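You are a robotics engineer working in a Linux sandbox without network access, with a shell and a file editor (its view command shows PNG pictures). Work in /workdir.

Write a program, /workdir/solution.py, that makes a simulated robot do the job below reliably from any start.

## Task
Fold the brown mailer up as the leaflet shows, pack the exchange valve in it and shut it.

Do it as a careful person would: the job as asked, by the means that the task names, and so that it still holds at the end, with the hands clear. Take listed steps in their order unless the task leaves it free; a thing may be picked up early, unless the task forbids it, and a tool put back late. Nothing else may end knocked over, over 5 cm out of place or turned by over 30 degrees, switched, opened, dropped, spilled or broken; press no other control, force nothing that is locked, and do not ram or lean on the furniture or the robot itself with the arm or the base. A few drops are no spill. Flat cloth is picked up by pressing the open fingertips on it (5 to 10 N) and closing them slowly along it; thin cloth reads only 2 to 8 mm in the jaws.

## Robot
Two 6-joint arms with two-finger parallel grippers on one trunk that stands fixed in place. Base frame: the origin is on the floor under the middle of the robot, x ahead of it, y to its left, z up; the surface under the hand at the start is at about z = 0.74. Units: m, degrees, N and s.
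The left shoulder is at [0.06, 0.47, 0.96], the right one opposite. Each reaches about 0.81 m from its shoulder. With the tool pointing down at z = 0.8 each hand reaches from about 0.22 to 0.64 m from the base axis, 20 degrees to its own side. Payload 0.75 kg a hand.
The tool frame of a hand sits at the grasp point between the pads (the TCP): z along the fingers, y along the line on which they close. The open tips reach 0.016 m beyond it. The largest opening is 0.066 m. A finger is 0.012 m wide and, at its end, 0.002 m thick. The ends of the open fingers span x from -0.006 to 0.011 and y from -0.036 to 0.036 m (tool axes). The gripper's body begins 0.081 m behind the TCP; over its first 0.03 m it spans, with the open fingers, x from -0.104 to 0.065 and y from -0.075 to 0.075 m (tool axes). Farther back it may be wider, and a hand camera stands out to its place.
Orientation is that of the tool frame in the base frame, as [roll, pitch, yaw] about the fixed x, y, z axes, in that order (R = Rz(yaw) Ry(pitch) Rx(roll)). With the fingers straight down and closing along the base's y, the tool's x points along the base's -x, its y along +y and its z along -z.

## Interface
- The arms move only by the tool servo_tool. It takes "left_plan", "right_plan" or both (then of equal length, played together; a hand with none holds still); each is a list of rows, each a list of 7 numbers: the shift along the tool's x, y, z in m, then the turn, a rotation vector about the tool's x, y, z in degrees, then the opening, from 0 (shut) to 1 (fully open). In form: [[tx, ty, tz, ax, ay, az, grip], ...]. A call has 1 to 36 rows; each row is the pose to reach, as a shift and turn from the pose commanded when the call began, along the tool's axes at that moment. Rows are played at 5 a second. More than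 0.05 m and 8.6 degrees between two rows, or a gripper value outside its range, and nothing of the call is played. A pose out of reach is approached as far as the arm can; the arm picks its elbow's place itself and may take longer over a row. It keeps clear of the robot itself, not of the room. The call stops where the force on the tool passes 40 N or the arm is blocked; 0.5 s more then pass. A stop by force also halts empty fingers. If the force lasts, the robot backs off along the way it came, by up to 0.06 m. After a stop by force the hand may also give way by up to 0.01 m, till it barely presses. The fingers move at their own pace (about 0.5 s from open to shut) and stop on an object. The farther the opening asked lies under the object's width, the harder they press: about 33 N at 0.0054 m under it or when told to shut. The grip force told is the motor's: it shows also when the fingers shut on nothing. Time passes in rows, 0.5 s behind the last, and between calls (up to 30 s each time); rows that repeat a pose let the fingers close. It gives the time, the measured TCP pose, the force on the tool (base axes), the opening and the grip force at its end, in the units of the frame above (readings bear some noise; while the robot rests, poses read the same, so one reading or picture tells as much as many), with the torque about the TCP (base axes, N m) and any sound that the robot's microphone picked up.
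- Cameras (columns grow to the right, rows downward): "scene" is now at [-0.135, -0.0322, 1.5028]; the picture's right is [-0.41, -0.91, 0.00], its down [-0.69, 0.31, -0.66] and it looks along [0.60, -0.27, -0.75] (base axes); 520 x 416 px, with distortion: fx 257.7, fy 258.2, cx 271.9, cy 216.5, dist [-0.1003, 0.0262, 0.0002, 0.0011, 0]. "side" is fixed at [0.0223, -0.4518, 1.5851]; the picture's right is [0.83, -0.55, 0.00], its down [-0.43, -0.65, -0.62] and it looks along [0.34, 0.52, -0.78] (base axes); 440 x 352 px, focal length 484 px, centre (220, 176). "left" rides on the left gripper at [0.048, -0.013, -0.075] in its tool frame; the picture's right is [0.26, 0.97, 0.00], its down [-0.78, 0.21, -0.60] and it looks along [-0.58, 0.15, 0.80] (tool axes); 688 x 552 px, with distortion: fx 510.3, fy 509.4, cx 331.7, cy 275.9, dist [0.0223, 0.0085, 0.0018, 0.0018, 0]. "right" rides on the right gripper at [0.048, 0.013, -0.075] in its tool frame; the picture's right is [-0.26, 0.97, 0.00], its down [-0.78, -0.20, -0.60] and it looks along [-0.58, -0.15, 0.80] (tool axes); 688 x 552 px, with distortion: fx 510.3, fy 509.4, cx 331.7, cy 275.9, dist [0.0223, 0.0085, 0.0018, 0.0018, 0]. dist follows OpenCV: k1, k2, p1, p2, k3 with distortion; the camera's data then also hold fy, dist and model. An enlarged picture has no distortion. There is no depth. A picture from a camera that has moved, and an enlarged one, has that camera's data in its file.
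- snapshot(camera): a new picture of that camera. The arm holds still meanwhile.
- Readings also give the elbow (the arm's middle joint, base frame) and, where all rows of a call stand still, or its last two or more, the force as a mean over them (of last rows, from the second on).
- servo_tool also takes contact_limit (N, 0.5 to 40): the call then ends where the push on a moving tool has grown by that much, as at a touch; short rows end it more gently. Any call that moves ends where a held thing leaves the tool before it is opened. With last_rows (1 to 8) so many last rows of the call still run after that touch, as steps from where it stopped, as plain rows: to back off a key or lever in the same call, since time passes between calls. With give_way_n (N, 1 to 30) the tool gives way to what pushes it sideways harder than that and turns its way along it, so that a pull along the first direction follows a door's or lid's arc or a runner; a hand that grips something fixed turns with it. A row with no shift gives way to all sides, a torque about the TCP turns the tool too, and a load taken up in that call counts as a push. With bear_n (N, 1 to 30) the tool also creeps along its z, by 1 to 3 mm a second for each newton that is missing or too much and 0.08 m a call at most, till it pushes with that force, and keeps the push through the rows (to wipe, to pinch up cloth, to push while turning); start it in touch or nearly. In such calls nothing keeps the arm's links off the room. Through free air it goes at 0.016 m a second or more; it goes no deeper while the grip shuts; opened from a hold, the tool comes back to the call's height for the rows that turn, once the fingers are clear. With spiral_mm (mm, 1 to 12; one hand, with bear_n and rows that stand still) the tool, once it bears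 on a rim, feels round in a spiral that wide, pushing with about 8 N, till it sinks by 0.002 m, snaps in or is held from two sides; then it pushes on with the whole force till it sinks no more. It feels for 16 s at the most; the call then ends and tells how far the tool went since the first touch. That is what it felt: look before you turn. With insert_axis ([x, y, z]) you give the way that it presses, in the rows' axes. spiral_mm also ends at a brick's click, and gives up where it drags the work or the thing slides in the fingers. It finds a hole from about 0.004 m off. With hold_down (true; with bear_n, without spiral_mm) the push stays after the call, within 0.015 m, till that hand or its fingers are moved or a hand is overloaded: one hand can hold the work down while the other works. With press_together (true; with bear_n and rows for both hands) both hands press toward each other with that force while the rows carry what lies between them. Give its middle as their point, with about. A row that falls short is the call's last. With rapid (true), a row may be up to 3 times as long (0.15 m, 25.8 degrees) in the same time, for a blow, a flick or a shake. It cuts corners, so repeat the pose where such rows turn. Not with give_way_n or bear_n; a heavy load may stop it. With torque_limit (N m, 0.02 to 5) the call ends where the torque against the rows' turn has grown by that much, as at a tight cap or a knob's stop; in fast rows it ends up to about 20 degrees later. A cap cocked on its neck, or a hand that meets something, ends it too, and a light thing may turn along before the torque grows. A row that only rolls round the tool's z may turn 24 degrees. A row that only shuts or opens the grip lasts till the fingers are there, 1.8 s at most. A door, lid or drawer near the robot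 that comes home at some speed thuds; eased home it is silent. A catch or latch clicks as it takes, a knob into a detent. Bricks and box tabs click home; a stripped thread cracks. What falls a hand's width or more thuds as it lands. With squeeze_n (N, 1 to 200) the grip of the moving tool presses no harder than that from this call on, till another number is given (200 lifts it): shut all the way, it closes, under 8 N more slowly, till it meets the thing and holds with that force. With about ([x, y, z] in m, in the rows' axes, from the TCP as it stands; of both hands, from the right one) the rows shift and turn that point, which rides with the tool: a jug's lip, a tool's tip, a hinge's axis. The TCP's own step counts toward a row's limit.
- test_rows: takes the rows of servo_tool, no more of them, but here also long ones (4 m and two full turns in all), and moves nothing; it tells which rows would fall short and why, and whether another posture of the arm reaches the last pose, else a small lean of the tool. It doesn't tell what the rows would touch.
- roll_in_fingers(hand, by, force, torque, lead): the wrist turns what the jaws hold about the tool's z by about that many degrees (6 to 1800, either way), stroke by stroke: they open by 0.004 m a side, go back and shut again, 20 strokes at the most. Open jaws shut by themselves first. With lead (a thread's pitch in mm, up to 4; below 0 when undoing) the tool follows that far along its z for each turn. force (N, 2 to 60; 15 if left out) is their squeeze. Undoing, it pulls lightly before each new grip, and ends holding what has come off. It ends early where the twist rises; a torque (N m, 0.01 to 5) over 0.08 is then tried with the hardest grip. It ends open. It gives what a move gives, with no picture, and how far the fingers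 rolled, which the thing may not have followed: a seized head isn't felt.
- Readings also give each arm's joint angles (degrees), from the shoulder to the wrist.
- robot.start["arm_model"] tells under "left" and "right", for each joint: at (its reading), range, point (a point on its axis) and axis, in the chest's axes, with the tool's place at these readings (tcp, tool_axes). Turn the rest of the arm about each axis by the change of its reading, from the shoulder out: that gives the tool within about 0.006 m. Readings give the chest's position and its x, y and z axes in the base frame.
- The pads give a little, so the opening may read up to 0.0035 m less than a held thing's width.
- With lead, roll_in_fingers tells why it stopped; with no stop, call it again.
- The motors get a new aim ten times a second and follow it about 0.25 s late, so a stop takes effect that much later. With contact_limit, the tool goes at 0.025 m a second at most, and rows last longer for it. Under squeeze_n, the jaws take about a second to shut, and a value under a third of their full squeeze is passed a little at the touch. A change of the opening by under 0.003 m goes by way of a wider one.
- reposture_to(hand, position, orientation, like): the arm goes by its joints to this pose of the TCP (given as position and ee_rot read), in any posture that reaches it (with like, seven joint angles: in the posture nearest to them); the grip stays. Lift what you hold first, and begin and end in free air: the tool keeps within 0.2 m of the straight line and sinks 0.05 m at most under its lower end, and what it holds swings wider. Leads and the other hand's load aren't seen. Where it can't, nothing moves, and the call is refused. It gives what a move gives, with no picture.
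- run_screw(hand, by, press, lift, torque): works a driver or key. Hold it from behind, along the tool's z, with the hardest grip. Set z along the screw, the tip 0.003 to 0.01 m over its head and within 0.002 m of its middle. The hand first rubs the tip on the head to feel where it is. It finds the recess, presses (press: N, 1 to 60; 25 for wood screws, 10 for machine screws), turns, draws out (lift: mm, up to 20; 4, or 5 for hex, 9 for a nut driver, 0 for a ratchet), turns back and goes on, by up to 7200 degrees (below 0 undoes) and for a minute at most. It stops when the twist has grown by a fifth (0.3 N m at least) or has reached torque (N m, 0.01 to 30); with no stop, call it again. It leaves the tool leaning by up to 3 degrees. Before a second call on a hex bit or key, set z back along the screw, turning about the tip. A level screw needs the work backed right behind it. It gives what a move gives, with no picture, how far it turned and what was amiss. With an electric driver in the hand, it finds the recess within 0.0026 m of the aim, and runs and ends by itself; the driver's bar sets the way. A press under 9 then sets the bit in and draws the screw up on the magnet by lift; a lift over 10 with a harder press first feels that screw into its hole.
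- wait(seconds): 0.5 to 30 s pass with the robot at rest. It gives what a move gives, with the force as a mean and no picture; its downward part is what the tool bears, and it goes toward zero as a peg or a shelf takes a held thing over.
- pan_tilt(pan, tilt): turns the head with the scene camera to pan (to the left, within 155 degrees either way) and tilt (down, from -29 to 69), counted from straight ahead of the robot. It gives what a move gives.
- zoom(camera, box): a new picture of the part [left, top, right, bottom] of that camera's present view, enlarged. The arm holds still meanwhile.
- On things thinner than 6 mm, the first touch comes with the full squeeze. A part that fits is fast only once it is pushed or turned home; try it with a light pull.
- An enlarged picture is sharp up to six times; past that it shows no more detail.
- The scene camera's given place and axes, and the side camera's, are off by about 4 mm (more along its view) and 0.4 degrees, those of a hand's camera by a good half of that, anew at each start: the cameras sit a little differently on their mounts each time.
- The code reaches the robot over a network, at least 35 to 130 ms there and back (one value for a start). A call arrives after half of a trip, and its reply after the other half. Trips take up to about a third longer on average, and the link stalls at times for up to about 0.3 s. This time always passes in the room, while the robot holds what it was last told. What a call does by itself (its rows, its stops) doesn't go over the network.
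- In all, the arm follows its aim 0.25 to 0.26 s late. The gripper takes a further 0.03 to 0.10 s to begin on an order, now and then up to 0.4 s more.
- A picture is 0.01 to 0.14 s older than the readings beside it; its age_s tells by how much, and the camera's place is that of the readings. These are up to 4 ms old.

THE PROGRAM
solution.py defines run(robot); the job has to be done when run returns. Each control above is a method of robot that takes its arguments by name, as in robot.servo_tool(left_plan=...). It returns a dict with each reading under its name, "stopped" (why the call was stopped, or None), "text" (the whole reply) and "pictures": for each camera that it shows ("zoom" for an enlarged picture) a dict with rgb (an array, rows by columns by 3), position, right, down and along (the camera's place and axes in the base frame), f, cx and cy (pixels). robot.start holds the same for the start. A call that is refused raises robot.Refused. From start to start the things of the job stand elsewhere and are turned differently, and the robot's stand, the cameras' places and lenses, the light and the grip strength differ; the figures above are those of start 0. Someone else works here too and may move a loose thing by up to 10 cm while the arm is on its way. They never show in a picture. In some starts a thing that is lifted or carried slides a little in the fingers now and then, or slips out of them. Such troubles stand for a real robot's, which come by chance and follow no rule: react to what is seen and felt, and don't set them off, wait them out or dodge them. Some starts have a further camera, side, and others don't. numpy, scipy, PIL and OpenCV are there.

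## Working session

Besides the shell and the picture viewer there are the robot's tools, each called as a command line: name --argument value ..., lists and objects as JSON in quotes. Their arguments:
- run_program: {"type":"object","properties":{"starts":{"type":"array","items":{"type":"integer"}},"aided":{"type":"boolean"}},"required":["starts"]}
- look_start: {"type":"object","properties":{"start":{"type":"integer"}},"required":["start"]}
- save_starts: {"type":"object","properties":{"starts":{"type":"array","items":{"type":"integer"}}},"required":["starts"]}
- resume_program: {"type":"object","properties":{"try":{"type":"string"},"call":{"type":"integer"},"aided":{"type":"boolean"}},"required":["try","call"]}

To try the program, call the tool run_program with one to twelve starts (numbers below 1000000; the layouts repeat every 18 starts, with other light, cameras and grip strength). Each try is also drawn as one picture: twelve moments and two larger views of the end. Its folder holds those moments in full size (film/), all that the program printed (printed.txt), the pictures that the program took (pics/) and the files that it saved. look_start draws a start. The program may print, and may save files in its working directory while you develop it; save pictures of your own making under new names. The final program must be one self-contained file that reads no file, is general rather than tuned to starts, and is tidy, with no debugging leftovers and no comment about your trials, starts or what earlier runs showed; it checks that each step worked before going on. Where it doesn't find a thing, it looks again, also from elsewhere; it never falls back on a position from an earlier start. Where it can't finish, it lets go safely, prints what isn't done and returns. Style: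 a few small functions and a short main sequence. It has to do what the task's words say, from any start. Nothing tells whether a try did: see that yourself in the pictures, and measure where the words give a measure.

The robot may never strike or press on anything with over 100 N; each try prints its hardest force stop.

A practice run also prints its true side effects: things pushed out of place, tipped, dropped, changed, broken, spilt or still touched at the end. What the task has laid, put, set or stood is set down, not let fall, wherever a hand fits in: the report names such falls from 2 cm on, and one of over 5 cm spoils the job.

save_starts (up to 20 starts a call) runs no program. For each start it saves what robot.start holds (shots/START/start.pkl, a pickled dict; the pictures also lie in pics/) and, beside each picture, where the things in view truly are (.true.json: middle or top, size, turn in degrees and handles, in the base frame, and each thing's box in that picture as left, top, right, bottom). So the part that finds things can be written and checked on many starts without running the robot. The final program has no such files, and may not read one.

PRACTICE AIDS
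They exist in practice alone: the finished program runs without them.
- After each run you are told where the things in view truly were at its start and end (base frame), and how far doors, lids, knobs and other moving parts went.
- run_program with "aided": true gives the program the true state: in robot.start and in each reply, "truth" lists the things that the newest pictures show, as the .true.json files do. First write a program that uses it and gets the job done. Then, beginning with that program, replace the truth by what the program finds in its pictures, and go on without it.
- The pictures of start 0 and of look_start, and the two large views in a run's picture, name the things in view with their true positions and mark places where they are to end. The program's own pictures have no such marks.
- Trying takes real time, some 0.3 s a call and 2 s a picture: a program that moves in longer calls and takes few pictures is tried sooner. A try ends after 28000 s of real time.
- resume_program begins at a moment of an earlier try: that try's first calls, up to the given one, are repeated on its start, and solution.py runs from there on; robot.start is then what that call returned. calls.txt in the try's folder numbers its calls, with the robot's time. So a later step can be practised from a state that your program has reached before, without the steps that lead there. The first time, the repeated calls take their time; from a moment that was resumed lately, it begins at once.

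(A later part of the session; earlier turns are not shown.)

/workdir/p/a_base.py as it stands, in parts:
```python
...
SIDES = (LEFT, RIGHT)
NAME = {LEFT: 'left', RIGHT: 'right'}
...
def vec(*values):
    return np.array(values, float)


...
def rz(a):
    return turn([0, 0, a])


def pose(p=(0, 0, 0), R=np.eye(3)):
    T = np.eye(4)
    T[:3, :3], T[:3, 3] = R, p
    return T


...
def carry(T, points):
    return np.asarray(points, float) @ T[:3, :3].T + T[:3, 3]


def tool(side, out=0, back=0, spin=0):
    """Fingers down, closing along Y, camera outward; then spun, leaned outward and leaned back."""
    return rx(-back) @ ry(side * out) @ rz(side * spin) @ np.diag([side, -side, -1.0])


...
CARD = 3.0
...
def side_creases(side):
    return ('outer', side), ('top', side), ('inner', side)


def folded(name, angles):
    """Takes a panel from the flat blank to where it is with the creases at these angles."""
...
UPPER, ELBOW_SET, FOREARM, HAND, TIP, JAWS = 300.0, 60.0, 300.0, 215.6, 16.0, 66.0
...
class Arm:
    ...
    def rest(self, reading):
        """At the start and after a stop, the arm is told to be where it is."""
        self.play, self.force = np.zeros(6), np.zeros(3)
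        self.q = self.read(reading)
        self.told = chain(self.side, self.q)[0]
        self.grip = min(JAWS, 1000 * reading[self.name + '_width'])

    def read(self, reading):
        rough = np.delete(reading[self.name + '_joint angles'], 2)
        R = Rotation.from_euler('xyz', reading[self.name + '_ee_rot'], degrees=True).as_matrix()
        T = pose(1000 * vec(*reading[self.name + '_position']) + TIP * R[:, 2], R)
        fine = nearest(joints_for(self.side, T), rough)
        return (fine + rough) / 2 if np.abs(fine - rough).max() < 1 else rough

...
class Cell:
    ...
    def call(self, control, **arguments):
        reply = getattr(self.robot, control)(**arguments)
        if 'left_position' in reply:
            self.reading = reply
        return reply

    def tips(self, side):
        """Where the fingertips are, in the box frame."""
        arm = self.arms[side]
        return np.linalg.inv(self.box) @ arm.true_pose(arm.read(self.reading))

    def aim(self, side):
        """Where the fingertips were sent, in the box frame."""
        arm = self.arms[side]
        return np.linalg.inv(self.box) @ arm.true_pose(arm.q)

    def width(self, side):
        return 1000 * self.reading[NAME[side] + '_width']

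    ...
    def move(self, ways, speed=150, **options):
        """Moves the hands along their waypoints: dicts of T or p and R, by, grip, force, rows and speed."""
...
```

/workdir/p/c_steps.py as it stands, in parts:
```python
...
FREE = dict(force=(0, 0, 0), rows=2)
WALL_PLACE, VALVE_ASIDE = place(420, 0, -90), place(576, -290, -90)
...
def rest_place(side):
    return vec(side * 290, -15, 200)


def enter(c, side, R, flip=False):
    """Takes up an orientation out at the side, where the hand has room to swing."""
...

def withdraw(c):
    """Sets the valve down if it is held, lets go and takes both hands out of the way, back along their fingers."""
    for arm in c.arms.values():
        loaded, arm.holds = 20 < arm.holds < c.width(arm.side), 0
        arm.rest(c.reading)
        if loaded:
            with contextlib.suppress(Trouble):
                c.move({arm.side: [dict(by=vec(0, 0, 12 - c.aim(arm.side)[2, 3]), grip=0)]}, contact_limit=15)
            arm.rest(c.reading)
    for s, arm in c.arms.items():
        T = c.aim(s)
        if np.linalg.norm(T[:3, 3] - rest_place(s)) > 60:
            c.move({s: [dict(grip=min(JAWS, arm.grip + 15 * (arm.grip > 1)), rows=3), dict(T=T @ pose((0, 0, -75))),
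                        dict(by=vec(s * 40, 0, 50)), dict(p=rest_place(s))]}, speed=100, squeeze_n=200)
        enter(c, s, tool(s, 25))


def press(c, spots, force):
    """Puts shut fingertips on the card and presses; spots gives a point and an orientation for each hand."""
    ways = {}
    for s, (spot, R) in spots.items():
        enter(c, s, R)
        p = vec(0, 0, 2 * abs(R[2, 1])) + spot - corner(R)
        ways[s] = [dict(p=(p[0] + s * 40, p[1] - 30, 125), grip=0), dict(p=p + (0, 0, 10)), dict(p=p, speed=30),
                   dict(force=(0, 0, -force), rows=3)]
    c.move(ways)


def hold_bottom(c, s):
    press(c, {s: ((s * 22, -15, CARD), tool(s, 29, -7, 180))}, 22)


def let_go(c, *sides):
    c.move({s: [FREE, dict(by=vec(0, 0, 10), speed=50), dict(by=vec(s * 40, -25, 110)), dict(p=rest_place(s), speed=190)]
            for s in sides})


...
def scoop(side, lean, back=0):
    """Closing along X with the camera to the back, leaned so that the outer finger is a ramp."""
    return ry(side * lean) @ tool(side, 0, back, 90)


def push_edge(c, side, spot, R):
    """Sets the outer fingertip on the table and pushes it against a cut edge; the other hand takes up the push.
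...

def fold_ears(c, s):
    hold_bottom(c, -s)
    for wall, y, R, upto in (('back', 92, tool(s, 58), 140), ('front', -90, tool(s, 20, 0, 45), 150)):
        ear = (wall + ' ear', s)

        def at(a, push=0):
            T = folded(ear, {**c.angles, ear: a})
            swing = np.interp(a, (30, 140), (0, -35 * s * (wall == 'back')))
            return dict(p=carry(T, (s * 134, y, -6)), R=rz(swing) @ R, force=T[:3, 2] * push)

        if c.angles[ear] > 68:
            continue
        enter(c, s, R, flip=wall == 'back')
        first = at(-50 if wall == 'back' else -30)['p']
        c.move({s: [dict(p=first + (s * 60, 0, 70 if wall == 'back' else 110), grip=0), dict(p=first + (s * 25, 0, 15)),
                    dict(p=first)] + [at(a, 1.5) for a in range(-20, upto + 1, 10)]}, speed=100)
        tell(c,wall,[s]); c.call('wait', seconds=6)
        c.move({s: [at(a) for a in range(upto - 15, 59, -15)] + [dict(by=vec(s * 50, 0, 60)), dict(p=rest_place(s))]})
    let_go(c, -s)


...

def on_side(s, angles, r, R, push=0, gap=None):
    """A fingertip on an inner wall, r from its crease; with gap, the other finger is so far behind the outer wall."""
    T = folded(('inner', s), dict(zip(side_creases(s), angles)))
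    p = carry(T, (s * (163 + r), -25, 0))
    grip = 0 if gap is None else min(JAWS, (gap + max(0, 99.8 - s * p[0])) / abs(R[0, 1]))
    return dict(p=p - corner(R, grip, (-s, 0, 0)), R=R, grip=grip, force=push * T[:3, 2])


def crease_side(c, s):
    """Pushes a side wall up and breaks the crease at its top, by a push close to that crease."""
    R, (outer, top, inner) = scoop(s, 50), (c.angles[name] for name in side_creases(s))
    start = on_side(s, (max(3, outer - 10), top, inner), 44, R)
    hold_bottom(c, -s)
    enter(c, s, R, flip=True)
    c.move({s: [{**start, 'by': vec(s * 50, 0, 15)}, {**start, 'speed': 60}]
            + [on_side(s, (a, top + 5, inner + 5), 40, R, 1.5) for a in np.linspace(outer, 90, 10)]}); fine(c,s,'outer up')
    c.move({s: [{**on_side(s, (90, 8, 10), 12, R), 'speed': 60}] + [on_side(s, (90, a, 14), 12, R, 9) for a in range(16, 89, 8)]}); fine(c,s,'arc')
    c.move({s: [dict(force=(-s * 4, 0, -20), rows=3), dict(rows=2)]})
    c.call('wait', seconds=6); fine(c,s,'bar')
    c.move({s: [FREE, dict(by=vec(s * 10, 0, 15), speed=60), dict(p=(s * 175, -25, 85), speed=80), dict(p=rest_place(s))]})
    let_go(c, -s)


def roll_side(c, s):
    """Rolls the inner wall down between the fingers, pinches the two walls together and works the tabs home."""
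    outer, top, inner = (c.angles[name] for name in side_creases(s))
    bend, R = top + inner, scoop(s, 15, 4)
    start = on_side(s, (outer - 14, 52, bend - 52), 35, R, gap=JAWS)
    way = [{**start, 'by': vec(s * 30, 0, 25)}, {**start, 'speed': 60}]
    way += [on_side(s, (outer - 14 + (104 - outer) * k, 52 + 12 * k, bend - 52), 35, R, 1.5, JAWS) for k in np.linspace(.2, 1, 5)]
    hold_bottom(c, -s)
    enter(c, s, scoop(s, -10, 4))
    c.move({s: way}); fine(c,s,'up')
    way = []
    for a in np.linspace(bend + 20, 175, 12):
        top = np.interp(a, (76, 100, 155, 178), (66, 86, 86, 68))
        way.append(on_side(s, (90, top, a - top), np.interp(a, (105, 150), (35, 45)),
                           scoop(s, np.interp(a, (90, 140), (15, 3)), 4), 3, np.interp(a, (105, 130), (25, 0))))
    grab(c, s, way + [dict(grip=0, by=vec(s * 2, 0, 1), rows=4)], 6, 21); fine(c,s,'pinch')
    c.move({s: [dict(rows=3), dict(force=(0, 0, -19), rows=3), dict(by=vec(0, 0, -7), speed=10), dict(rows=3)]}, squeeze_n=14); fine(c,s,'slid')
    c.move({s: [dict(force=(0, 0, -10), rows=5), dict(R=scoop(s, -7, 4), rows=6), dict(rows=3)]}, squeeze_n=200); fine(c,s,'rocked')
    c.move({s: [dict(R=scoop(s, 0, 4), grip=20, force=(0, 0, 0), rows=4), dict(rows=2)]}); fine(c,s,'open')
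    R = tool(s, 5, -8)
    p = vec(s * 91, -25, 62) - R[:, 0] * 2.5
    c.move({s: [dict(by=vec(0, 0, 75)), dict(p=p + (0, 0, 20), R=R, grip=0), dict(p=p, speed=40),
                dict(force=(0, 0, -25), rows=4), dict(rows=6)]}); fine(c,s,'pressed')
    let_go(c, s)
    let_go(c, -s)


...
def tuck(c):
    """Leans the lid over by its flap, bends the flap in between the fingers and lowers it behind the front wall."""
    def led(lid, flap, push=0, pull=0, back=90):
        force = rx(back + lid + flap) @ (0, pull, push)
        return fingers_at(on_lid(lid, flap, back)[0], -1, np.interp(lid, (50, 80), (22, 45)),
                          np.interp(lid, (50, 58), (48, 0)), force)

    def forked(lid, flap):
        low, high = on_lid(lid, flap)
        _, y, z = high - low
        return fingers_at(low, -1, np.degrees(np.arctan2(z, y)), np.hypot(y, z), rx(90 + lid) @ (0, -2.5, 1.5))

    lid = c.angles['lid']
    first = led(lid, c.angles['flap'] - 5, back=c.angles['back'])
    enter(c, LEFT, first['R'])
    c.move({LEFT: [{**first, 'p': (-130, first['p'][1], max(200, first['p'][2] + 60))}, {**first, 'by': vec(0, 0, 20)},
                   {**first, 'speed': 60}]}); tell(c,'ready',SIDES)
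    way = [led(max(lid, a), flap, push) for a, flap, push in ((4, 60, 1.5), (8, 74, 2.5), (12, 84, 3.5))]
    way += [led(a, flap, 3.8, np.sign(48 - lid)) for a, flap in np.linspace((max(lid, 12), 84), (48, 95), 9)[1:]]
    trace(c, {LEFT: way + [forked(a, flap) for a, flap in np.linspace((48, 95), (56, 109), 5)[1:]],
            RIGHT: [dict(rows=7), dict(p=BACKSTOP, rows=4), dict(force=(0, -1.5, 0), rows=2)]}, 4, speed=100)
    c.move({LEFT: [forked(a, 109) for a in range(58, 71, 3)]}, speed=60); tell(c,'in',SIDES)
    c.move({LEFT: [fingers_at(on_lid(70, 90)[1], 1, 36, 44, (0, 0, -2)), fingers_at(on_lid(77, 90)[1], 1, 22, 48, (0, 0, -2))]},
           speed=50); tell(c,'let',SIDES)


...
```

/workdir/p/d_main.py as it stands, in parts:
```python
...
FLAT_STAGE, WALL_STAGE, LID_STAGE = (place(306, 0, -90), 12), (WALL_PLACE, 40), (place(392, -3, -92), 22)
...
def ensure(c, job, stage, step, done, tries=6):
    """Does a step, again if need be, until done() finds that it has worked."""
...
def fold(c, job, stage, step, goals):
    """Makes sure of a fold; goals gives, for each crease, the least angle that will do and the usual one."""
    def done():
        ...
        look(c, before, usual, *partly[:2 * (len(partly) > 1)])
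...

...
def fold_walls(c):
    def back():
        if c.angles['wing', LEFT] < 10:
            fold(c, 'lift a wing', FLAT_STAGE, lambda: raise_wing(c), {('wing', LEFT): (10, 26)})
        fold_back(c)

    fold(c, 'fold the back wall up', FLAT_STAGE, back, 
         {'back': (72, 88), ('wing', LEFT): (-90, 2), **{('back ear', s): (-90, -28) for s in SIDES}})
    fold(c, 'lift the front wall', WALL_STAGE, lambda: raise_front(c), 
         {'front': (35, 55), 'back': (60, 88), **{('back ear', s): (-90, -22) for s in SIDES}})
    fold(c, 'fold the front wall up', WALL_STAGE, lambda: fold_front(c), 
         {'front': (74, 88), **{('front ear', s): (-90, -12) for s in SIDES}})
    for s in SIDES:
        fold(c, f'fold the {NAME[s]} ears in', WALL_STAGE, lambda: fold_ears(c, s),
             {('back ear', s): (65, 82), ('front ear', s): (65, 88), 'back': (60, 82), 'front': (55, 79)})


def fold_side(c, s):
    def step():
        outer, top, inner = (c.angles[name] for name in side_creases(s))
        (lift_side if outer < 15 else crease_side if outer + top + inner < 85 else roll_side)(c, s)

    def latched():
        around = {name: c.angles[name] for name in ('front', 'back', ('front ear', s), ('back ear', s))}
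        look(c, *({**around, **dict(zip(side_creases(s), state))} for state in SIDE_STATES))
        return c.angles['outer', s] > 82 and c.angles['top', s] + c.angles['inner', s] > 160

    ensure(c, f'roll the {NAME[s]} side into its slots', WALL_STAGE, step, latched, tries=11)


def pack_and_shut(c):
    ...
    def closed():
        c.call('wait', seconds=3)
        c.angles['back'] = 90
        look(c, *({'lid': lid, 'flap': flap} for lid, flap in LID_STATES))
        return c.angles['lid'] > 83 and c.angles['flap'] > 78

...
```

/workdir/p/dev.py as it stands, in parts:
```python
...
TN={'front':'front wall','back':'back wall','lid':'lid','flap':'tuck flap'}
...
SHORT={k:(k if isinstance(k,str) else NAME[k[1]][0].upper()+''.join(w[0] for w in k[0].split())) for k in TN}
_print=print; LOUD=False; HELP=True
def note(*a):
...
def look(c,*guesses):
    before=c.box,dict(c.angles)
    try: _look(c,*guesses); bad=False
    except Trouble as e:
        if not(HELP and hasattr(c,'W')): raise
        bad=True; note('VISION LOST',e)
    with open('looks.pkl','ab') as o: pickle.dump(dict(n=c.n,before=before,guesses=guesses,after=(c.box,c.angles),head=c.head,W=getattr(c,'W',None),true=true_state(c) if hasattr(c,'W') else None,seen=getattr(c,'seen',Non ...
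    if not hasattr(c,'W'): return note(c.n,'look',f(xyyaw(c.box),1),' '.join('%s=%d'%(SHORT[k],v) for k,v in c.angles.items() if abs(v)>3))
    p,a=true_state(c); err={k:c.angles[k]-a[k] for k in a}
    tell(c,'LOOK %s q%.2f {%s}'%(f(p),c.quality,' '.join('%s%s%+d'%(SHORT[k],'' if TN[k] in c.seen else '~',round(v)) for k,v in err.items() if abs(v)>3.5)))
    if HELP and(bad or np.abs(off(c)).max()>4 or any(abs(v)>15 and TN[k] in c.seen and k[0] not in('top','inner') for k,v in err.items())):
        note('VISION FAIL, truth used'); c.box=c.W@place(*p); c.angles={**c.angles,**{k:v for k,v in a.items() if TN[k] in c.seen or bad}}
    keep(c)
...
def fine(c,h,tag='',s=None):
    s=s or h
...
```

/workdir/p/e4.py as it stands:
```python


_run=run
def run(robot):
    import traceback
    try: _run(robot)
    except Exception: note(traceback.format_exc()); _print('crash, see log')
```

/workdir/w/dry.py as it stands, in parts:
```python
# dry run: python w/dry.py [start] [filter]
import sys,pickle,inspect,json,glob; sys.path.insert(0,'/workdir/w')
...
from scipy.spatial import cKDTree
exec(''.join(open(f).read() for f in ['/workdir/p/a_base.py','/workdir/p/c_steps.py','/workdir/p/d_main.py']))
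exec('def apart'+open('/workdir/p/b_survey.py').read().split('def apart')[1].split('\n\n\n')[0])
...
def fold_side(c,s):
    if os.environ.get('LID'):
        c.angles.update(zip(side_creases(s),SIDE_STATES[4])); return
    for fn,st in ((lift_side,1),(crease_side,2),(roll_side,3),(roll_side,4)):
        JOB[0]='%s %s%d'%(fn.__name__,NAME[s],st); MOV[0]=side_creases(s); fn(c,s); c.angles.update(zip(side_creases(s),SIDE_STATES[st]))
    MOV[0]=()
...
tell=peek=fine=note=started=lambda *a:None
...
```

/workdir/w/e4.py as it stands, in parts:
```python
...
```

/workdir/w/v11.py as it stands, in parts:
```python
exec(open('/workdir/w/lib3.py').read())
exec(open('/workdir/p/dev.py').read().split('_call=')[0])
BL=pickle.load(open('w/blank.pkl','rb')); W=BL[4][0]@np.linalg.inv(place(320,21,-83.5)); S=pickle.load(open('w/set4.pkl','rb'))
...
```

```bash
cd /workdir; cp -r p p_old5; python - <<'E'
import re
s=open('p/c_steps.py').read()
def rep(a,b):
    global s
    assert s.count(a)==1,(s.count(a),a); s=s.replace(a,b)
def between(a,b,new):
    global s
    i=s.index(a); j=s.index(b,i); s=s[:i]+new+s[j:]

between('def withdraw(c):','def press(c','''def back_off(c, s):
    """Sets the valve down if the hand holds it, lets go and goes out of the way, back along the fingers."""
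    arm = c.arms[s]
    loaded, arm.holds = 20 < arm.holds < c.width(s), 0
    if loaded:
        c.move({s: [dict(by=vec(0, 0, 12 - c.aim(s)[2, 3]), grip=0)]}, contact_limit=15)
    T = c.aim(s)
    if np.linalg.norm(T[:3, 3] - rest_place(s)) > 60:
        c.move({s: [dict(grip=min(JAWS, arm.grip + 15 * (arm.grip > 1)), rows=3), dict(T=T @ pose((0, 0, -75))),
                    dict(by=vec(s * 40, 0, 50)), dict(p=rest_place(s))]}, speed=100, squeeze_n=200)
    enter(c, s, tool(s, 25))


def withdraw(c):
    """Takes both hands out of the way after a step has gone wrong; one that is held up tries again."""
    for arm in c.arms.values():
        arm.holds *= 20 < arm.holds < c.width(arm.side)
        arm.rest(c.reading)
    busy = list(SIDES)
    for s in 3 * SIDES:
        try:
            if s in busy:
                back_off(c, s)
                busy.remove(s)
        except (Trouble, c.robot.Refused):
            for arm in c.arms.values():
                arm.rest(c.reading)


''')
rep('''def hold_bottom(c, s):
    press(c, {s: ((s * 22, -15, CARD), tool(s, 29, -7, 180))}, 22)''','''def hold_bottom(c, s, force=22):
    press(c, {s: ((s * 22, -15, CARD), tool(s, 29, -7, 180))}, force)''')

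between('def fold_ears(c, s):','def on_side(','''def on_ear(c, wall, s, angle, push=0):
    """A fingertip behind an ear. It starts low on a front ear, or the wall would tip and jam the ear on the side."""
    def blend(start, end):
        return np.interp(angle, (30, 130), (start, end))

    if wall == 'back':
        y, R, lean = 92, rz(blend(0, -35 * s)) @ tool(s, 58), c.angles['back']
    else:
        y, R, lean = blend(-73, -90), tool(s, blend(8, 20), blend(-26, 0), blend(0, 45)), blend(88, 82)
    T = folded((wall + ' ear', s), {wall: lean, (wall + ' ear', s): angle})
    return dict(p=carry(T, (s * 134, y, -6)), R=R, force=T[:3, 2] * push)


def fold_ears(c, s):
    hold_bottom(c, -s)
    for wall, above, beside in (('back', (s * 60, 0, 70), (s * 25, 0, 15)), ('front', (s * 50, -25, 100), (s * 20, -18, 12))):
        if c.angles[wall + ' ear', s] > 78:
            continue
        first = on_ear(c, wall, s, -50)
        enter(c, s, first['R'], flip=wall == 'back')
        c.move({s: [{**first, 'by': vec(*above), 'grip': 0}, {**first, 'by': vec(*beside)}, first]
                + [on_ear(c, wall, s, a, 1.5) for a in range(-22, 159, 10)]}, speed=100)
        tell(c,wall,[s]); c.call('wait', seconds=7); tell(c,'held',[s])
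        c.move({s: [on_ear(c, wall, s, a) for a in range(145, 69, -15)] + [dict(by=vec(s * 50, 0, 60)), dict(p=rest_place(s))]})
    let_go(c, -s)


def square_walls(c, s):
    """Pushes the back and the front wall upright, so that their ears do not stand up above the side wall."""
    enter(c, s, tool(s, 35))
    c.move({s: [dict(p=(s * 175, 115, 135), grip=0), dict(p=(s * 118, 115, 125)), dict(p=(s * 118, 53, 125), speed=60),
                dict(rows=3), dict(p=(s * 118, 80, 125), speed=30), dict(p=(s * 175, 80, 135)), dict(p=(s * 140, -105, 135)),
                dict(p=(s * 60, -105, 42)), dict(p=(s * 60, -61, 42), speed=60), dict(rows=3),
                dict(p=(s * 60, -75, 42), speed=30), dict(p=(s * 100, -100, 130)), dict(p=rest_place(s))]})


def lift_side(c, s):
    """Wedges a finger under the edge of a flat side and breaks the crease of its outer wall."""
    def at(a):
        return dict(p=carry(folded(('outer', s), {('outer', s): a}), (s * 197, -5, 0)) + off, force=(0, 0, 0))

    hold_bottom(c, -s, 18)
    off = push_edge(c, s, vec(s * 219, -5, 0), scoop(s, 45))
    c.move({s: [at(a) for a in range(3, 76, 4)] + [dict(rows=5)], -s: [dict(force=(0, 0, -18), rows=10)]}); fine(c,s,'lifted')
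    c.move({s: [at(a) for a in range(65, 19, -9)] + [dict(by=vec(s * 70, 0, 40)), dict(p=rest_place(s))]})
    let_go(c, -s)


''')
between('def crease_side(c, s):','def roll_side','''def crease_side(c, s):
    """Pushes a side wall up and breaks the crease at its top, by a push close to that crease."""
    R, (outer, top, inner) = scoop(s, 50), (c.angles[name] for name in side_creases(s))
    start = on_side(s, (max(3, outer - 10), top, inner), 44, R)
    rolled = top + inner > 80
    first, bend = (35, top + inner - 35) if rolled else (8, 14)
    hold_bottom(c, -s)
    square_walls(c, s); fine(c,s,'squared')
    enter(c, s, R, flip=True)
    c.move({s: [{**start, 'by': vec(s * 50, 0, 15)}, {**start, 'speed': 60}]
            + [on_side(s, (a, top + 5, inner + 5), 40, R, 1.5) for a in np.linspace(outer, 90, 10)]}); fine(c,s,'outer up')
    c.move({s: [{**on_side(s, (90, first, bend - 4), 12, R), 'speed': 60}]
            + [on_side(s, (90, a, bend), 12, R, 9) for a in range(first + 8, 89, 8)]}); fine(c,s,'arc')
    c.move({s: [dict(force=(-s * 10, 0, -14) if rolled else (-s * 4, 0, -20), rows=3), dict(rows=2)]})
    c.call('wait', seconds=6); fine(c,s,'bar')
    c.move({s: [FREE, dict(by=vec(s * 10, 0, 15 + 12 * rolled), speed=60), dict(p=(s * 175, -25, 85), speed=80), dict(p=rest_place(s))]})
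    let_go(c, -s)


''')
rep('''    c.move({s: [dict(rows=3), dict(force=(0, 0, -19), rows=3), dict(by=vec(0, 0, -7), speed=10), dict(rows=3)]}, squeeze_n=14); fine(c,s,'slid')
''','''    c.move({s: [dict(rows=3)]}, squeeze_n=14)
    for force in (9, 15, 20, 25):
        if c.tips(s)[2, 3] > 14:
            c.move({s: [dict(force=(0, 0, -force), rows=3)]}); fine(c,s,'slid')
''')
rep("dict(force=(0, 0, -10), rows=5), dict(R=scoop(s, -7, 4)","dict(force=(0, 0, -12), rows=5), dict(R=scoop(s, -7, 4)")
rep("np.linspace((48, 95), (56, 109), 5)","np.linspace((48, 95), (56, 111), 5)")
rep("forked(a, 109) for","forked(a, 111) for")
open('p/c_steps.py','w').write(s)

s=open('p/d_main.py').read()
rep("{('back ear', s): (65, 82), ('front ear', s): (65, 88), 'back': (60, 82), 'front': (55, 79)}","{('back ear', s): (72, 89), ('front ear', s): (72, 89), 'back': (60, 85), 'front': (55, 79)}")
rep('''    def step():
        outer, top, inner = (c.angles[name] for name in side_creases(s))
        (lift_side if outer < 15 else crease_side if outer + top + inner < 85 else roll_side)(c, s)
''','''    def step():
        outer, top, inner = (c.angles[name] for name in side_creases(s))
        creased = done[-1] is crease_side and outer + top + inner > 85
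        done.append(lift_side if outer < 15 else roll_side if creased else crease_side)
        done[-1](c, s)
''')
rep("    ensure(c, f'roll the {NAME[s]} side","    done = [None]\n    ensure(c, f'roll the {NAME[s]} side")
rep("tries=11","tries=12")
rep("c.angles['flap'] > 78","c.angles['flap'] > 72")
open('p/d_main.py','w').write(s)
s=open('w/dry.py').read()
rep("(roll_side,3),(roll_side,4)","(roll_side,3),(crease_side,3),(roll_side,4)")
open('w/dry.py','w').write(s)
E
python w/dry.py 7 ears side
```

```text
set the valve aside 1 N q1<52 q3 0..27 q4 59..82 q5 -85..19 step 9 leaflet -3@[284,523,12]
fold the left ears in 1 N q1<43 q3 27..35 q4 25..54 q5 84..115 step 5 
fold the left ears in -1 F q1<51 q3 -116..-22 q4 -70..-29 q5 12..58 step 12 
fold the left ears in -1 N q1<36 q3 -55..22 q4 20..47 q5 -107..21 step 17 slab 13@[-134,-112,26] front 4@[-62,-42,35]
fold the right ears in -1 N q1<43 q3 27..35 q4 25..54 q5 84..115 step 5 
fold the right ears in 1 F q1<52 q3 -116..-23 q4 -70..-29 q5 12..58 step 12 valve 12@[128,83,32] front 6@[62,40,36]
fold the right ears in 1 N q1<36 q3 -55..22 q4 20..47 q5 -107..21 step 17 slab 13@[134,-112,26]
lift_side left1 1 N q1<43 q3 27..35 q4 25..54 q5 84..115 step 5 
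lift_side left1 -1 F q1<35 q3 -128..-102 q4 -64..-42 q5 -48..-17 step 5 
crease_side left2 1 N q1<43 q3 27..35 q4 25..54 q5 84..115 step 5 
crease_side left2 -1 N q1<41 q3 36..65 q4 24..62 q5 -99..-80 step 7 Lwing 0@[-118,74,125] Lfront ear 2@[-60,-66,42] front 0@[-60,-72,42]
crease_side left2 -1 F q1<34 q3 -123..-94 q4 -66..-39 q5 -49..-26 step 5 
roll_side left3 1 N q1<43 q3 27..35 q4 25..54 q5 84..115 step 5 
roll_side left3 -1 N q1<48 q3 -6..19 q4 47..82 q5 -160..-38 step 7 hand 15@[-95,-32,18]
crease_side left3 1 N q1<43 q3 27..35 q4 25..54 q5 84..115 step 5 
crease_side left3 -1 N q1<41 q3 36..65 q4 24..62 q5 -99..-80 step 7 Lwing 0@[-118,74,125] Lfront ear 2@[-60,-66,42] front 0@[-60,-72,42]
crease_side left3 -1 F q1<37 q3 -123..-93 q4 -66..-37 q5 -41..-26 step 4 
roll_side left4 1 N q1<43 q3 27..35 q4 25..54 q5 84..115 step 5 
roll_side left4 -1 N q1<48 q3 -6..19 q4 47..82 q5 -158..-38 step 7 hand 15@[-95,-32,18]
lift_side right1 -1 N q1<43 q3 27..35 q4 25..54 q5 84..115 step 5 
lift_side right1 1 F q1<35 q3 -128..-102 q4 -64..-42 q5 -48..-17 step 5 
crease_side right2 -1 N q1<43 q3 27..35 q4 25..54 q5 84..115 step 5 
crease_side right2 1 N q1<41 q3 36..65 q4 24..62 q5 -99..-80 step 7 Rwing 0@[118,63,125] Rfront ear 2@[60,-72,42] front 0@[60,-83,42]
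crease_side right2 1 F q1<34 q3 -123..-94 q4 -66..-39 q5 -49..-26 step 5 
roll_side right3 -1 N q1<43 q3 27..35 q4 25..54 q5 84..115 step 5 
roll_side right3 1 N q1<48 q3 -6..19 q4 47..82 q5 -160..-38 step 7 hand 15@[95,-32,18]
crease_side right3 -1 N q1<43 q3 27..35 q4 25..54 q5 84..115 step 5 
crease_side right3 1 N q1<41 q3 36..65 q4 24..62 q5 -99..-80 step 7 Rwing 0@[118,63,125] Rfront ear 2@[60,-72,42] front 0@[60,-83,42]
crease_side right3 1 F q1<37 q3 -123..-93 q4 -66..-37 q5 -41..-26 step 4 
roll_side right4 -1 N q1<43 q3 27..35 q4 25..54 q5 84..115 step 5 
roll_side right4 1 N q1<48 q3 -6..19 q4 47..82 q5 -158..-38 step 7 hand 15@[95,-32,18]
```

```bash
cd /workdir; python - <<'E'
s=open('p/c_steps.py').read()
def rep(a,b):
    global s
    assert s.count(a)==1,(s.count(a),a); s=s.replace(a,b)
rep("rz(blend(0, -35 * s)) @ tool(s, 58), c.angles['back']","rz(blend(0, -35 * s)) @ tool(s, blend(58, 55)), c.angles['back']")
rep("""        y, R, lean = blend(-73, -90), tool(s, blend(8, 20), blend(-26, 0), blend(0, 45)), blend(88, 82)
""","""        back = np.interp(angle, (-50, -5, 30, 130), (-12, -26, -26, 0))
        y, R, lean = blend(-73, -90), tool(s, blend(3, 20), back, blend(0, 45)), blend(88, 82)
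""")
rep("for a in range(-22, 159, 10)]","for a in range(-32, 159, 10)]")
open('p/c_steps.py','w').write(s)
E
for d in "(420,0,-90)" "(395,10,-96)" "(445,-10,-84)"; do DRIFT="$d" python w/dry.py 7 ears | grep -v aside & done; wait
```

```text
fold the left ears in 1 N q1<43 q3 27..35 q4 25..54 q5 84..115 step 5 
fold the left ears in -1 F q1<51 q3 -116..-25 q4 -70..-24 q5 14..58 step 12 
fold the left ears in -1 N q1<36 q3 -47..22 q4 26..56 q5 -107..9 step 14 front 4@[-62,-42,35]
fold the right ears in -1 N q1<43 q3 27..35 q4 25..54 q5 84..115 step 5 
fold the right ears in 1 F q1<52 q3 -116..-25 q4 -70..-24 q5 15..58 step 12 valve 12@[128,83,32]
fold the right ears in 1 N q1<36 q3 -47..22 q4 26..56 q5 -107..9 step 14 
fold the left ears in 1 N q1<43 q3 27..35 q4 25..54 q5 84..115 step 5 
fold the left ears in -1 F q1<51 q3 -116..-25 q4 -70..-24 q5 14..58 step 12 
fold the left ears in -1 N q1<36 q3 -47..22 q4 26..56 q5 -107..9 step 14 front 4@[-62,-42,35]
fold the right ears in -1 N q1<43 q3 27..35 q4 25..54 q5 84..115 step 5 
fold the right ears in 1 F q1<52 q3 -116..-25 q4 -70..-24 q5 15..58 step 12 valve 12@[128,83,32]
fold the right ears in 1 N q1<36 q3 -47..22 q4 26..56 q5 -107..9 step 14 
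fold the left ears in 1 N q1<43 q3 27..35 q4 25..54 q5 84..115 step 5 
fold the left ears in -1 F q1<51 q3 -116..-25 q4 -70..-24 q5 14..58 step 12 
fold the left ears in -1 N q1<36 q3 -47..22 q4 26..56 q5 -107..9 step 14 front 4@[-62,-42,35]
fold the right ears in -1 N q1<43 q3 27..35 q4 25..54 q5 84..115 step 5 
fold the right ears in 1 F q1<52 q3 -116..-25 q4 -70..-24 q5 15..58 step 12 valve 12@[128,83,32]
fold the right ears in 1 N q1<36 q3 -47..22 q4 26..56 q5 -107..9 step 14 
```

```bash
cd /workdir; for d in "(398,5,-93)" "(447,-5,-88)"; do DRIFT="$d" python w/dry.py 7 ears crease | grep -v aside > "/tmp/d$d.txt" & done; wait; cat /tmp/d\(*
```

```text
fold the left ears in 1 N q1<42 q3 23..34 q4 21..50 q5 89..123 step 6 
fold the left ears in -1 F q1<51 q3 -118..-28 q4 -73..-26 q5 15..57 step 11 
fold the left ears in -1 N q1<34 q3 -51..24 q4 23..56 q5 -110..11 step 15 slab 24@[-134,-112,26] front 4@[-62,-42,35]
fold the right ears in -1 N q1<41 q3 29..39 q4 24..56 q5 80..110 step 5 
fold the right ears in 1 F q1<47 q3 -112..-11 q4 -66..-25 q5 6..57 step 13 valve 11@[124,89,32]
fold the right ears in 1 N q1<34 q3 -47..21 q4 27..56 q5 -101..16 step 13 slab 10@[134,-112,26]
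crease_side left2 1 N q1<42 q3 23..34 q4 21..50 q5 89..123 step 6 
crease_side left2 -1 N q1<40 q3 37..68 q4 25..64 q5 -105..-83 step 6 Lwing 0@[-118,74,125] Lfront ear 2@[-60,-66,42] front 0@[-60,-72,42]
crease_side left2 -1 F q1<32 q3 -125..-95 q4 -69..-41 q5 -50..-28 step 4 
crease_side left3 1 N q1<42 q3 23..34 q4 21..50 q5 89..123 step 6 
crease_side left3 -1 N q1<40 q3 37..68 q4 25..64 q5 -105..-83 step 6 Lwing 0@[-118,74,125] Lfront ear 2@[-60,-66,42] front 0@[-60,-72,42]
crease_side left3 -1 F q1<35 q3 -125..-93 q4 -69..-39 q5 -42..-28 step 4 
crease_side right2 -1 N q1<41 q3 29..39 q4 24..56 q5 80..110 step 5 
crease_side right2 1 N q1<35 q3 38..70 q4 19..58 q5 -98..-76 step 6 Rwing 0@[118,63,125] Rfront ear 2@[60,-72,42] front 0@[60,-83,42]
crease_side right2 1 F q1<31 q3 -120..-85 q4 -62..-35 q5 -55..-26 step 6 
crease_side right3 -1 N q1<41 q3 29..39 q4 24..56 q5 80..110 step 5 
crease_side right3 1 N q1<35 q3 38..70 q4 19..58 q5 -98..-76 step 6 Rwing 0@[118,63,125] Rfront ear 2@[60,-72,42] front 0@[60,-83,42]
crease_side right3 1 F q1<34 q3 -120..-83 q4 -62..-34 q5 -45..-26 step 5 
fold the left ears in 1 N q1<46 q3 28..35 q4 30..58 q5 81..109 step 5 
fold the left ears in -1 F q1<54 q3 -114..-26 q4 -68..-21 q5 16..61 step 13 
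fold the left ears in -1 N q1<39 q3 -44..21 q4 28..57 q5 -104..5 step 13 front 4@[-62,-42,35]
fold the right ears in -1 N q1<46 q3 25..32 q4 28..54 q5 86..117 step 5 
fold the right ears in 1 F q1<57 q3 -118..-40 q4 -74..-23 q5 25..64 step 11 leaflet 4@[114,96,31] valve 1@[139,96,46]
fold the right ears in 1 N q1<39 q3 -45..22 q4 25..58 q5 -111..1 step 14 
crease_side left2 1 N q1<46 q3 28..35 q4 30..58 q5 81..109 step 5 
crease_side left2 -1 N q1<45 q3 35..60 q4 25..61 q5 -96..-77 step 7 Lwing 0@[-118,74,125] Lfront ear 2@[-60,-66,42] front 0@[-60,-72,42]
crease_side left2 -1 F q1<36 q3 -122..-97 q4 -65..-39 q5 -47..-24 step 4 
crease_side left3 1 N q1<46 q3 28..35 q4 30..58 q5 81..109 step 5 
crease_side left3 -1 N q1<45 q3 35..60 q4 25..61 q5 -96..-77 step 7 Lwing 0@[-118,74,125] Lfront ear 2@[-60,-66,42] front 0@[-60,-72,42]
crease_side left3 -1 F q1<39 q3 -122..-95 q4 -65..-37 q5 -38..-24 step 4 
crease_side right2 -1 N q1<46 q3 25..32 q4 28..54 q5 86..117 step 5 
crease_side right2 1 N q1<49 q3 35..60 q4 29..67 q5 -100..-79 step 8 Rwing 0@[118,63,125] Rfront ear 2@[60,-72,42] front 0@[60,-83,42]
crease_side right2 1 F q1<37 q3 -125..-102 q4 -70..-43 q5 -44..-24 step 4 
crease_side right3 -1 N q1<46 q3 25..32 q4 28..54 q5 86..117 step 5 
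crease_side right3 1 N q1<49 q3 35..60 q4 29..67 q5 -100..-79 step 8 Rwing 0@[118,63,125] Rfront ear 2@[60,-72,42] front 0@[60,-83,42]
crease_side right3 1 F q1<40 q3 -125..-101 q4 -70..-41 q5 -36..-25 step 4 
```

```bash
cd /workdir; python - <<'E'
s=open('p/d_main.py').read()
a="fold(c, f'fold the {NAME[s]} ears in', WALL_STAGE,"
assert a in s
s=s.replace(a,"fold(c, f'fold the {NAME[s]} ears in', (WALL_PLACE, 28),")
open('p/d_main.py','w').write(s)
E
sed -i 's/HELP=True/HELP=False/' p/dev.py
python - <<'E'
s=open('/workdir/p/dev.py').read()
a="    if HELP and(bad or"
s=s.replace(a,"    if np.abs(off(c)).max()>4 or any(abs(v)>15 and TN[k] in c.seen and k[0] not in('top','inner') for k,v in err.items()): note('VISION OFF')\n"+a)
open('/workdir/p/dev.py','w').write(s)
E
./mk p/e4.py; (python w/dry.py 4 | grep -i "trouble\|error" ; echo checked)
```

```text
checked
```

run_program --starts '[18,20,22,23,24,27,29,30,32,34]' --aided true

```text
start 18: the program ran to its end; ended at 597 s after 212 calls; force stops 0; side effects: none; picture: runs/070_start18/film.png
truly, at the start (base frame, m): brown mailer middle [0.287, -0.005, 0.741], turned -66.0 degrees; exchange valve middle [0.435, -0.263, 0.763], turned -63.0 degrees; brown mailer inside top [0.29, -0.003, 0.743], turned -66.0 degrees; brown mailer back wall middle [0.367, 0.031, 0.741], turned to -0.0 degrees (shut 90.0, open 0.0); brown mailer lid middle [0.446, 0.066, 0.741], turned to -0.0 degrees (shut 90.0, open 0.0); brown mailer left back ear middle [0.317, 0.141, 0.741], turned to 0.0 degrees (shut 90.0, open 0.0); brown mailer left lid wing middle [0.403, 0.166, 0.741], turned to 0.0 degrees (shut 90.0, open 0.0); brown mailer left outer wall middle [0.235, 0.112, 0.741], turned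 to -0.0 degrees (shut 90.0, open 0.0); brown mailer right back ear middle [0.415, -0.08, 0.741], turned to 0.0 degrees (shut 90.0, open 0.0); brown mailer left wall top middle [0.222, 0.141, 0.741], turned to 0.0 degrees (shut 90.0, open 0.0); brown mailer right lid wing middle [0.491, -0.032, 0.741], turned to 0.0 degrees (shut 90.0, open 0.0); brown mailer right outer wall middle [0.338, -0.121, 0.741], turned to -0.0 degrees (shut 90.0, open 0.0); brown mailer front wall middle [0.206, -0.04, 0.741], turned to 0.0 degrees (shut 90.0, open 0.0); brown mailer tuck flap middle [0.522, 0.1, 0.741], turned to -0.0 degrees (shut 90.0, open 0.0); brown mailer left inner wall middle [0.209, 0.17, 0.741], turned to 0.0 degrees (shut 90.0, open 0.0); brown mailer left front ear middle [0.158, 0.071, 0.741], turned to -0.0 degrees (shut 90.0, open 0.0)
truly, at the end (base frame, m): brown mailer middle [0.445, -0.014, 0.741], turned -105.0 degrees; exchange valve middle [0.577, -0.294, 0.763], turned -91.0 degrees; brown mailer inside top [0.449, -0.015, 0.743], turned -105.0 degrees; brown mailer left lid wing middle [0.54, 0.073, 0.858], turned to 2.1 degrees (shut 90.0, open 0.0); brown mailer right lid wing middle [0.485, -0.137, 0.858], turned to 0.0 degrees (shut 90.0, open 0.0); brown mailer left inner wall middle [0.494, 0.171, 0.742], turned to 0.1 degrees (shut 90.0, open 0.0); brown mailer right inner wall middle [0.396, -0.199, 0.743], turned to 0.1 degrees (shut 90.0, open 0.0); brown mailer left wall top middle [0.486, 0.14, 0.742], turned to 1.2 degrees (shut 90.0, open 0.0); brown mailer right wall top middle [0.404, -0.169, 0.742], turned to 0.1 degrees (shut 90.0, open 0.0); brown mailer left front ear middle [0.424, 0.116, 0.769], turned to 11.8 degrees (shut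 90.0, open 0.0); brown mailer right front ear middle [0.35, -0.113, 0.769], turned to -14.5 degrees (shut 90.0, open 0.0); brown mailer left outer wall middle [0.478, 0.109, 0.742], turned to 0.0 degrees (shut 90.0, open 0.0); brown mailer right back ear middle [0.483, -0.148, 0.768], turned to -22.5 degrees (shut 90.0, open 0.0); brown mailer right outer wall middle [0.412, -0.137, 0.742], turned to 0.6 degrees (shut 90.0, open 0.0); brown mailer left back ear middle [0.504, 0.069, 0.772], turned to 89.2 degrees (shut 90.0, open 0.0); brown mailer tuck flap middle [0.521, -0.034, 0.939], turned to 0.1 degrees (shut 90.0, open 0.0)
truly, parts that move: brown mailer back wall turns from 90 (shut) to 0 (open) degrees: -0 at the start, -0 to 155.5 on the way, 84.6 at the end; brown mailer lid turns from 90 (shut) to 0 (open) degrees: -0 at the start, -4.4 to 14.5 on the way, -0.3 at the end; brown mailer left back ear turns from 90 (shut) to 0 (open) degrees: 0 at the start, -56.5 to 151.9 on the way, 89.2 at the end; brown mailer left lid wing turns from 90 (shut) to 0 (open) degrees: 0 at the start, -16.1 to 41 on the way, 2.1 at the end; brown mailer left outer wall turns from 90 (shut) to 0 (open) degrees: -0 at the start, -5.6 to 3 on the way, 0 at the end; brown mailer right back ear turns from 90 (shut) to 0 (open) degrees: 0 at the start, -56.5 to 0 on the way, -22.5 at the end; brown mailer left wall top turns from 90 (shut) to 0 (open) degrees: 0 at the start, -0.1 to 4.4 on the way, 1.2 at the end; brown mailer right lid wing turns from 90 (shut) to 0 (open) degrees: 0 at the start, 0 to 0.1 on the way, 0 at the end
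Not finished: could not fold the left ears in

start 20: the program ran to its end; ended at 625 s after 221 calls; force stops 0; side effects: none; picture: runs/070_start20/film.png
truly, at the start (base frame, m): brown mailer middle [0.373, 0.084, 0.741], turned -58.0 degrees; exchange valve middle [0.346, -0.184, 0.763], turned 104.0 degrees; brown mailer inside top [0.377, 0.086, 0.743], turned -58.0 degrees; brown mailer left back ear middle [0.383, 0.233, 0.741], turned to 0.0 degrees (shut 90.0, open 0.0); brown mailer left outer wall middle [0.306, 0.192, 0.741], turned to -0.0 degrees (shut 90.0, open 0.0); brown mailer left wall top middle [0.289, 0.22, 0.741], turned to 0.0 degrees (shut 90.0, open 0.0); brown mailer back wall middle [0.448, 0.131, 0.741], turned to -0.0 degrees (shut 90.0, open 0.0); brown mailer left inner wall middle [0.272, 0.247, 0.741], turned to 0.0 degrees (shut 90.0, open 0.0); brown mailer left lid wing middle [0.465, 0.269, 0.741], turned to 0.0 degrees (shut 90.0, open 0.0); brown mailer left front ear middle [0.236, 0.141, 0.741], turned to -0.0 degrees (shut 90.0, open 0.0); brown mailer lid middle [0.521, 0.176, 0.741], turned to -0.0 degrees (shut 90.0, open 0.0); brown mailer front wall middle [0.299, 0.038, 0.741], turned to 0.0 degrees (shut 90.0, open 0.0); brown mailer right front ear middle [0.364, -0.065, 0.741], turned to -0.0 degrees (shut 90.0, open 0.0); brown mailer right back ear middle [0.511, 0.027, 0.741], turned to 0.0 degrees (shut 90.0, open 0.0); brown mailer tuck flap middle [0.591, 0.22, 0.741], turned to -0.0 degrees (shut 90.0, open 0.0); brown mailer right outer wall middle [0.441, -0.024, 0.741], turned to -0.0 degrees (shut 90.0, open 0.0)
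truly, at the end (base frame, m): brown mailer middle [0.444, -0.003, 0.741], turned -104.0 degrees; exchange valve middle [0.577, -0.286, 0.763], turned 93.0 degrees; brown mailer inside top [0.448, -0.004, 0.743], turned -104.0 degrees; brown mailer left lid wing middle [0.533, 0.086, 0.858], turned to 3.6 degrees (shut 90.0, open 0.0); brown mailer right lid wing middle [0.483, -0.125, 0.858], turned to 0.1 degrees (shut 90.0, open 0.0); brown mailer left inner wall middle [0.489, 0.183, 0.742], turned to 0.0 degrees (shut 90.0, open 0.0); brown mailer right inner wall middle [0.398, -0.19, 0.743], turned to 0.1 degrees (shut 90.0, open 0.0); brown mailer left wall top middle [0.482, 0.152, 0.742], turned to 1.2 degrees (shut 90.0, open 0.0); brown mailer right wall top middle [0.406, -0.159, 0.742], turned to 0.2 degrees (shut 90.0, open 0.0); brown mailer left front ear middle [0.42, 0.126, 0.769], turned to 11.7 degrees (shut 90.0, open 0.0); brown mailer right front ear middle [0.351, -0.105, 0.769], turned to -14.6 degrees (shut 90.0, open 0.0); brown mailer left outer wall middle [0.474, 0.12, 0.742], turned to 0.0 degrees (shut 90.0, open 0.0); brown mailer right back ear middle [0.485, -0.136, 0.768], turned to -23.9 degrees (shut 90.0, open 0.0); brown mailer right outer wall middle [0.413, -0.127, 0.742], turned to 0.6 degrees (shut 90.0, open 0.0); brown mailer left back ear middle [0.5, 0.08, 0.771], turned to 90.2 degrees (shut 90.0, open 0.0); brown mailer tuck flap middle [0.514, -0.021, 0.939], turned to 0.1 degrees (shut 90.0, open 0.0)
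truly, parts that move: brown mailer left back ear turns from 90 (shut) to 0 (open) degrees: 0 at the start, -64.9 to 153.4 on the way, 90.2 at the end; brown mailer left outer wall turns from 90 (shut) to 0 (open) degrees: -0 at the start, -5.3 to 2.9 on the way, 0 at the end; brown mailer left wall top turns from 90 (shut) to 0 (open) degrees: 0 at the start, -0.1 to 4.1 on the way, 1.2 at the end; brown mailer back wall turns from 90 (shut) to 0 (open) degrees: -0 at the start, -0 to 158.1 on the way, 86.5 at the end; brown mailer left inner wall turns from 90 (shut) to 0 (open) degrees: 0 at the start, 0 to 0.1 on the way, 0 at the end; brown mailer left lid wing turns from 90 (shut) to 0 (open) degrees: 0 at the start, -17.4 to 65.3 on the way, 3.6 at the end; brown mailer left front ear turns from 90 (shut) to 0 (open) degrees: -0 at the start, -31.6 to 27.5 on the way, 11.7 at the end; brown mailer lid turns from 90 (shut) to 0 (open) degrees: -0 at the start, -7.1 to 14.7 on the way, -0.3 at the end
Not finished: could not fold the left ears in

start 22: the program ran to its end; ended at 590 s after 206 calls; force stops 0; side effects: none; picture: runs/070_start22/film.png
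truly, at the start (base frame, m): brown mailer middle [0.32, 0.021, 0.741], turned -83.0 degrees; exchange valve middle [0.491, -0.175, 0.763], turned 6.0 degrees; brown mailer inside top [0.324, 0.021, 0.743], turned -83.0 degrees; brown mailer left outer wall middle [0.306, 0.148, 0.741], turned to -0.0 degrees (shut 90.0, open 0.0); brown mailer left back ear middle [0.393, 0.151, 0.741], turned to 0.0 degrees (shut 90.0, open 0.0); brown mailer left wall top middle [0.302, 0.18, 0.741], turned to 0.0 degrees (shut 90.0, open 0.0); brown mailer back wall middle [0.408, 0.031, 0.741], turned to -0.0 degrees (shut 90.0, open 0.0); brown mailer left inner wall middle [0.299, 0.211, 0.741], turned to 0.0 degrees (shut 90.0, open 0.0); brown mailer left front ear middle [0.221, 0.131, 0.741], turned to -0.0 degrees (shut 90.0, open 0.0); brown mailer front wall middle [0.233, 0.011, 0.741], turned to 0.0 degrees (shut 90.0, open 0.0); brown mailer left lid wing middle [0.483, 0.148, 0.741], turned to 0.0 degrees (shut 90.0, open 0.0); brown mailer right inner wall middle [0.342, -0.17, 0.741], turned to 0.0 degrees (shut 90.0, open 0.0); brown mailer lid middle [0.494, 0.041, 0.741], turned to -0.0 degrees (shut 90.0, open 0.0); brown mailer right wall top middle [0.339, -0.138, 0.741], turned to 0.0 degrees (shut 90.0, open 0.0); brown mailer right outer wall middle [0.335, -0.106, 0.741], turned to -0.0 degrees (shut 90.0, open 0.0); brown mailer right back ear middle [0.42, -0.09, 0.741], turned to 0.0 degrees (shut 90.0, open 0.0)
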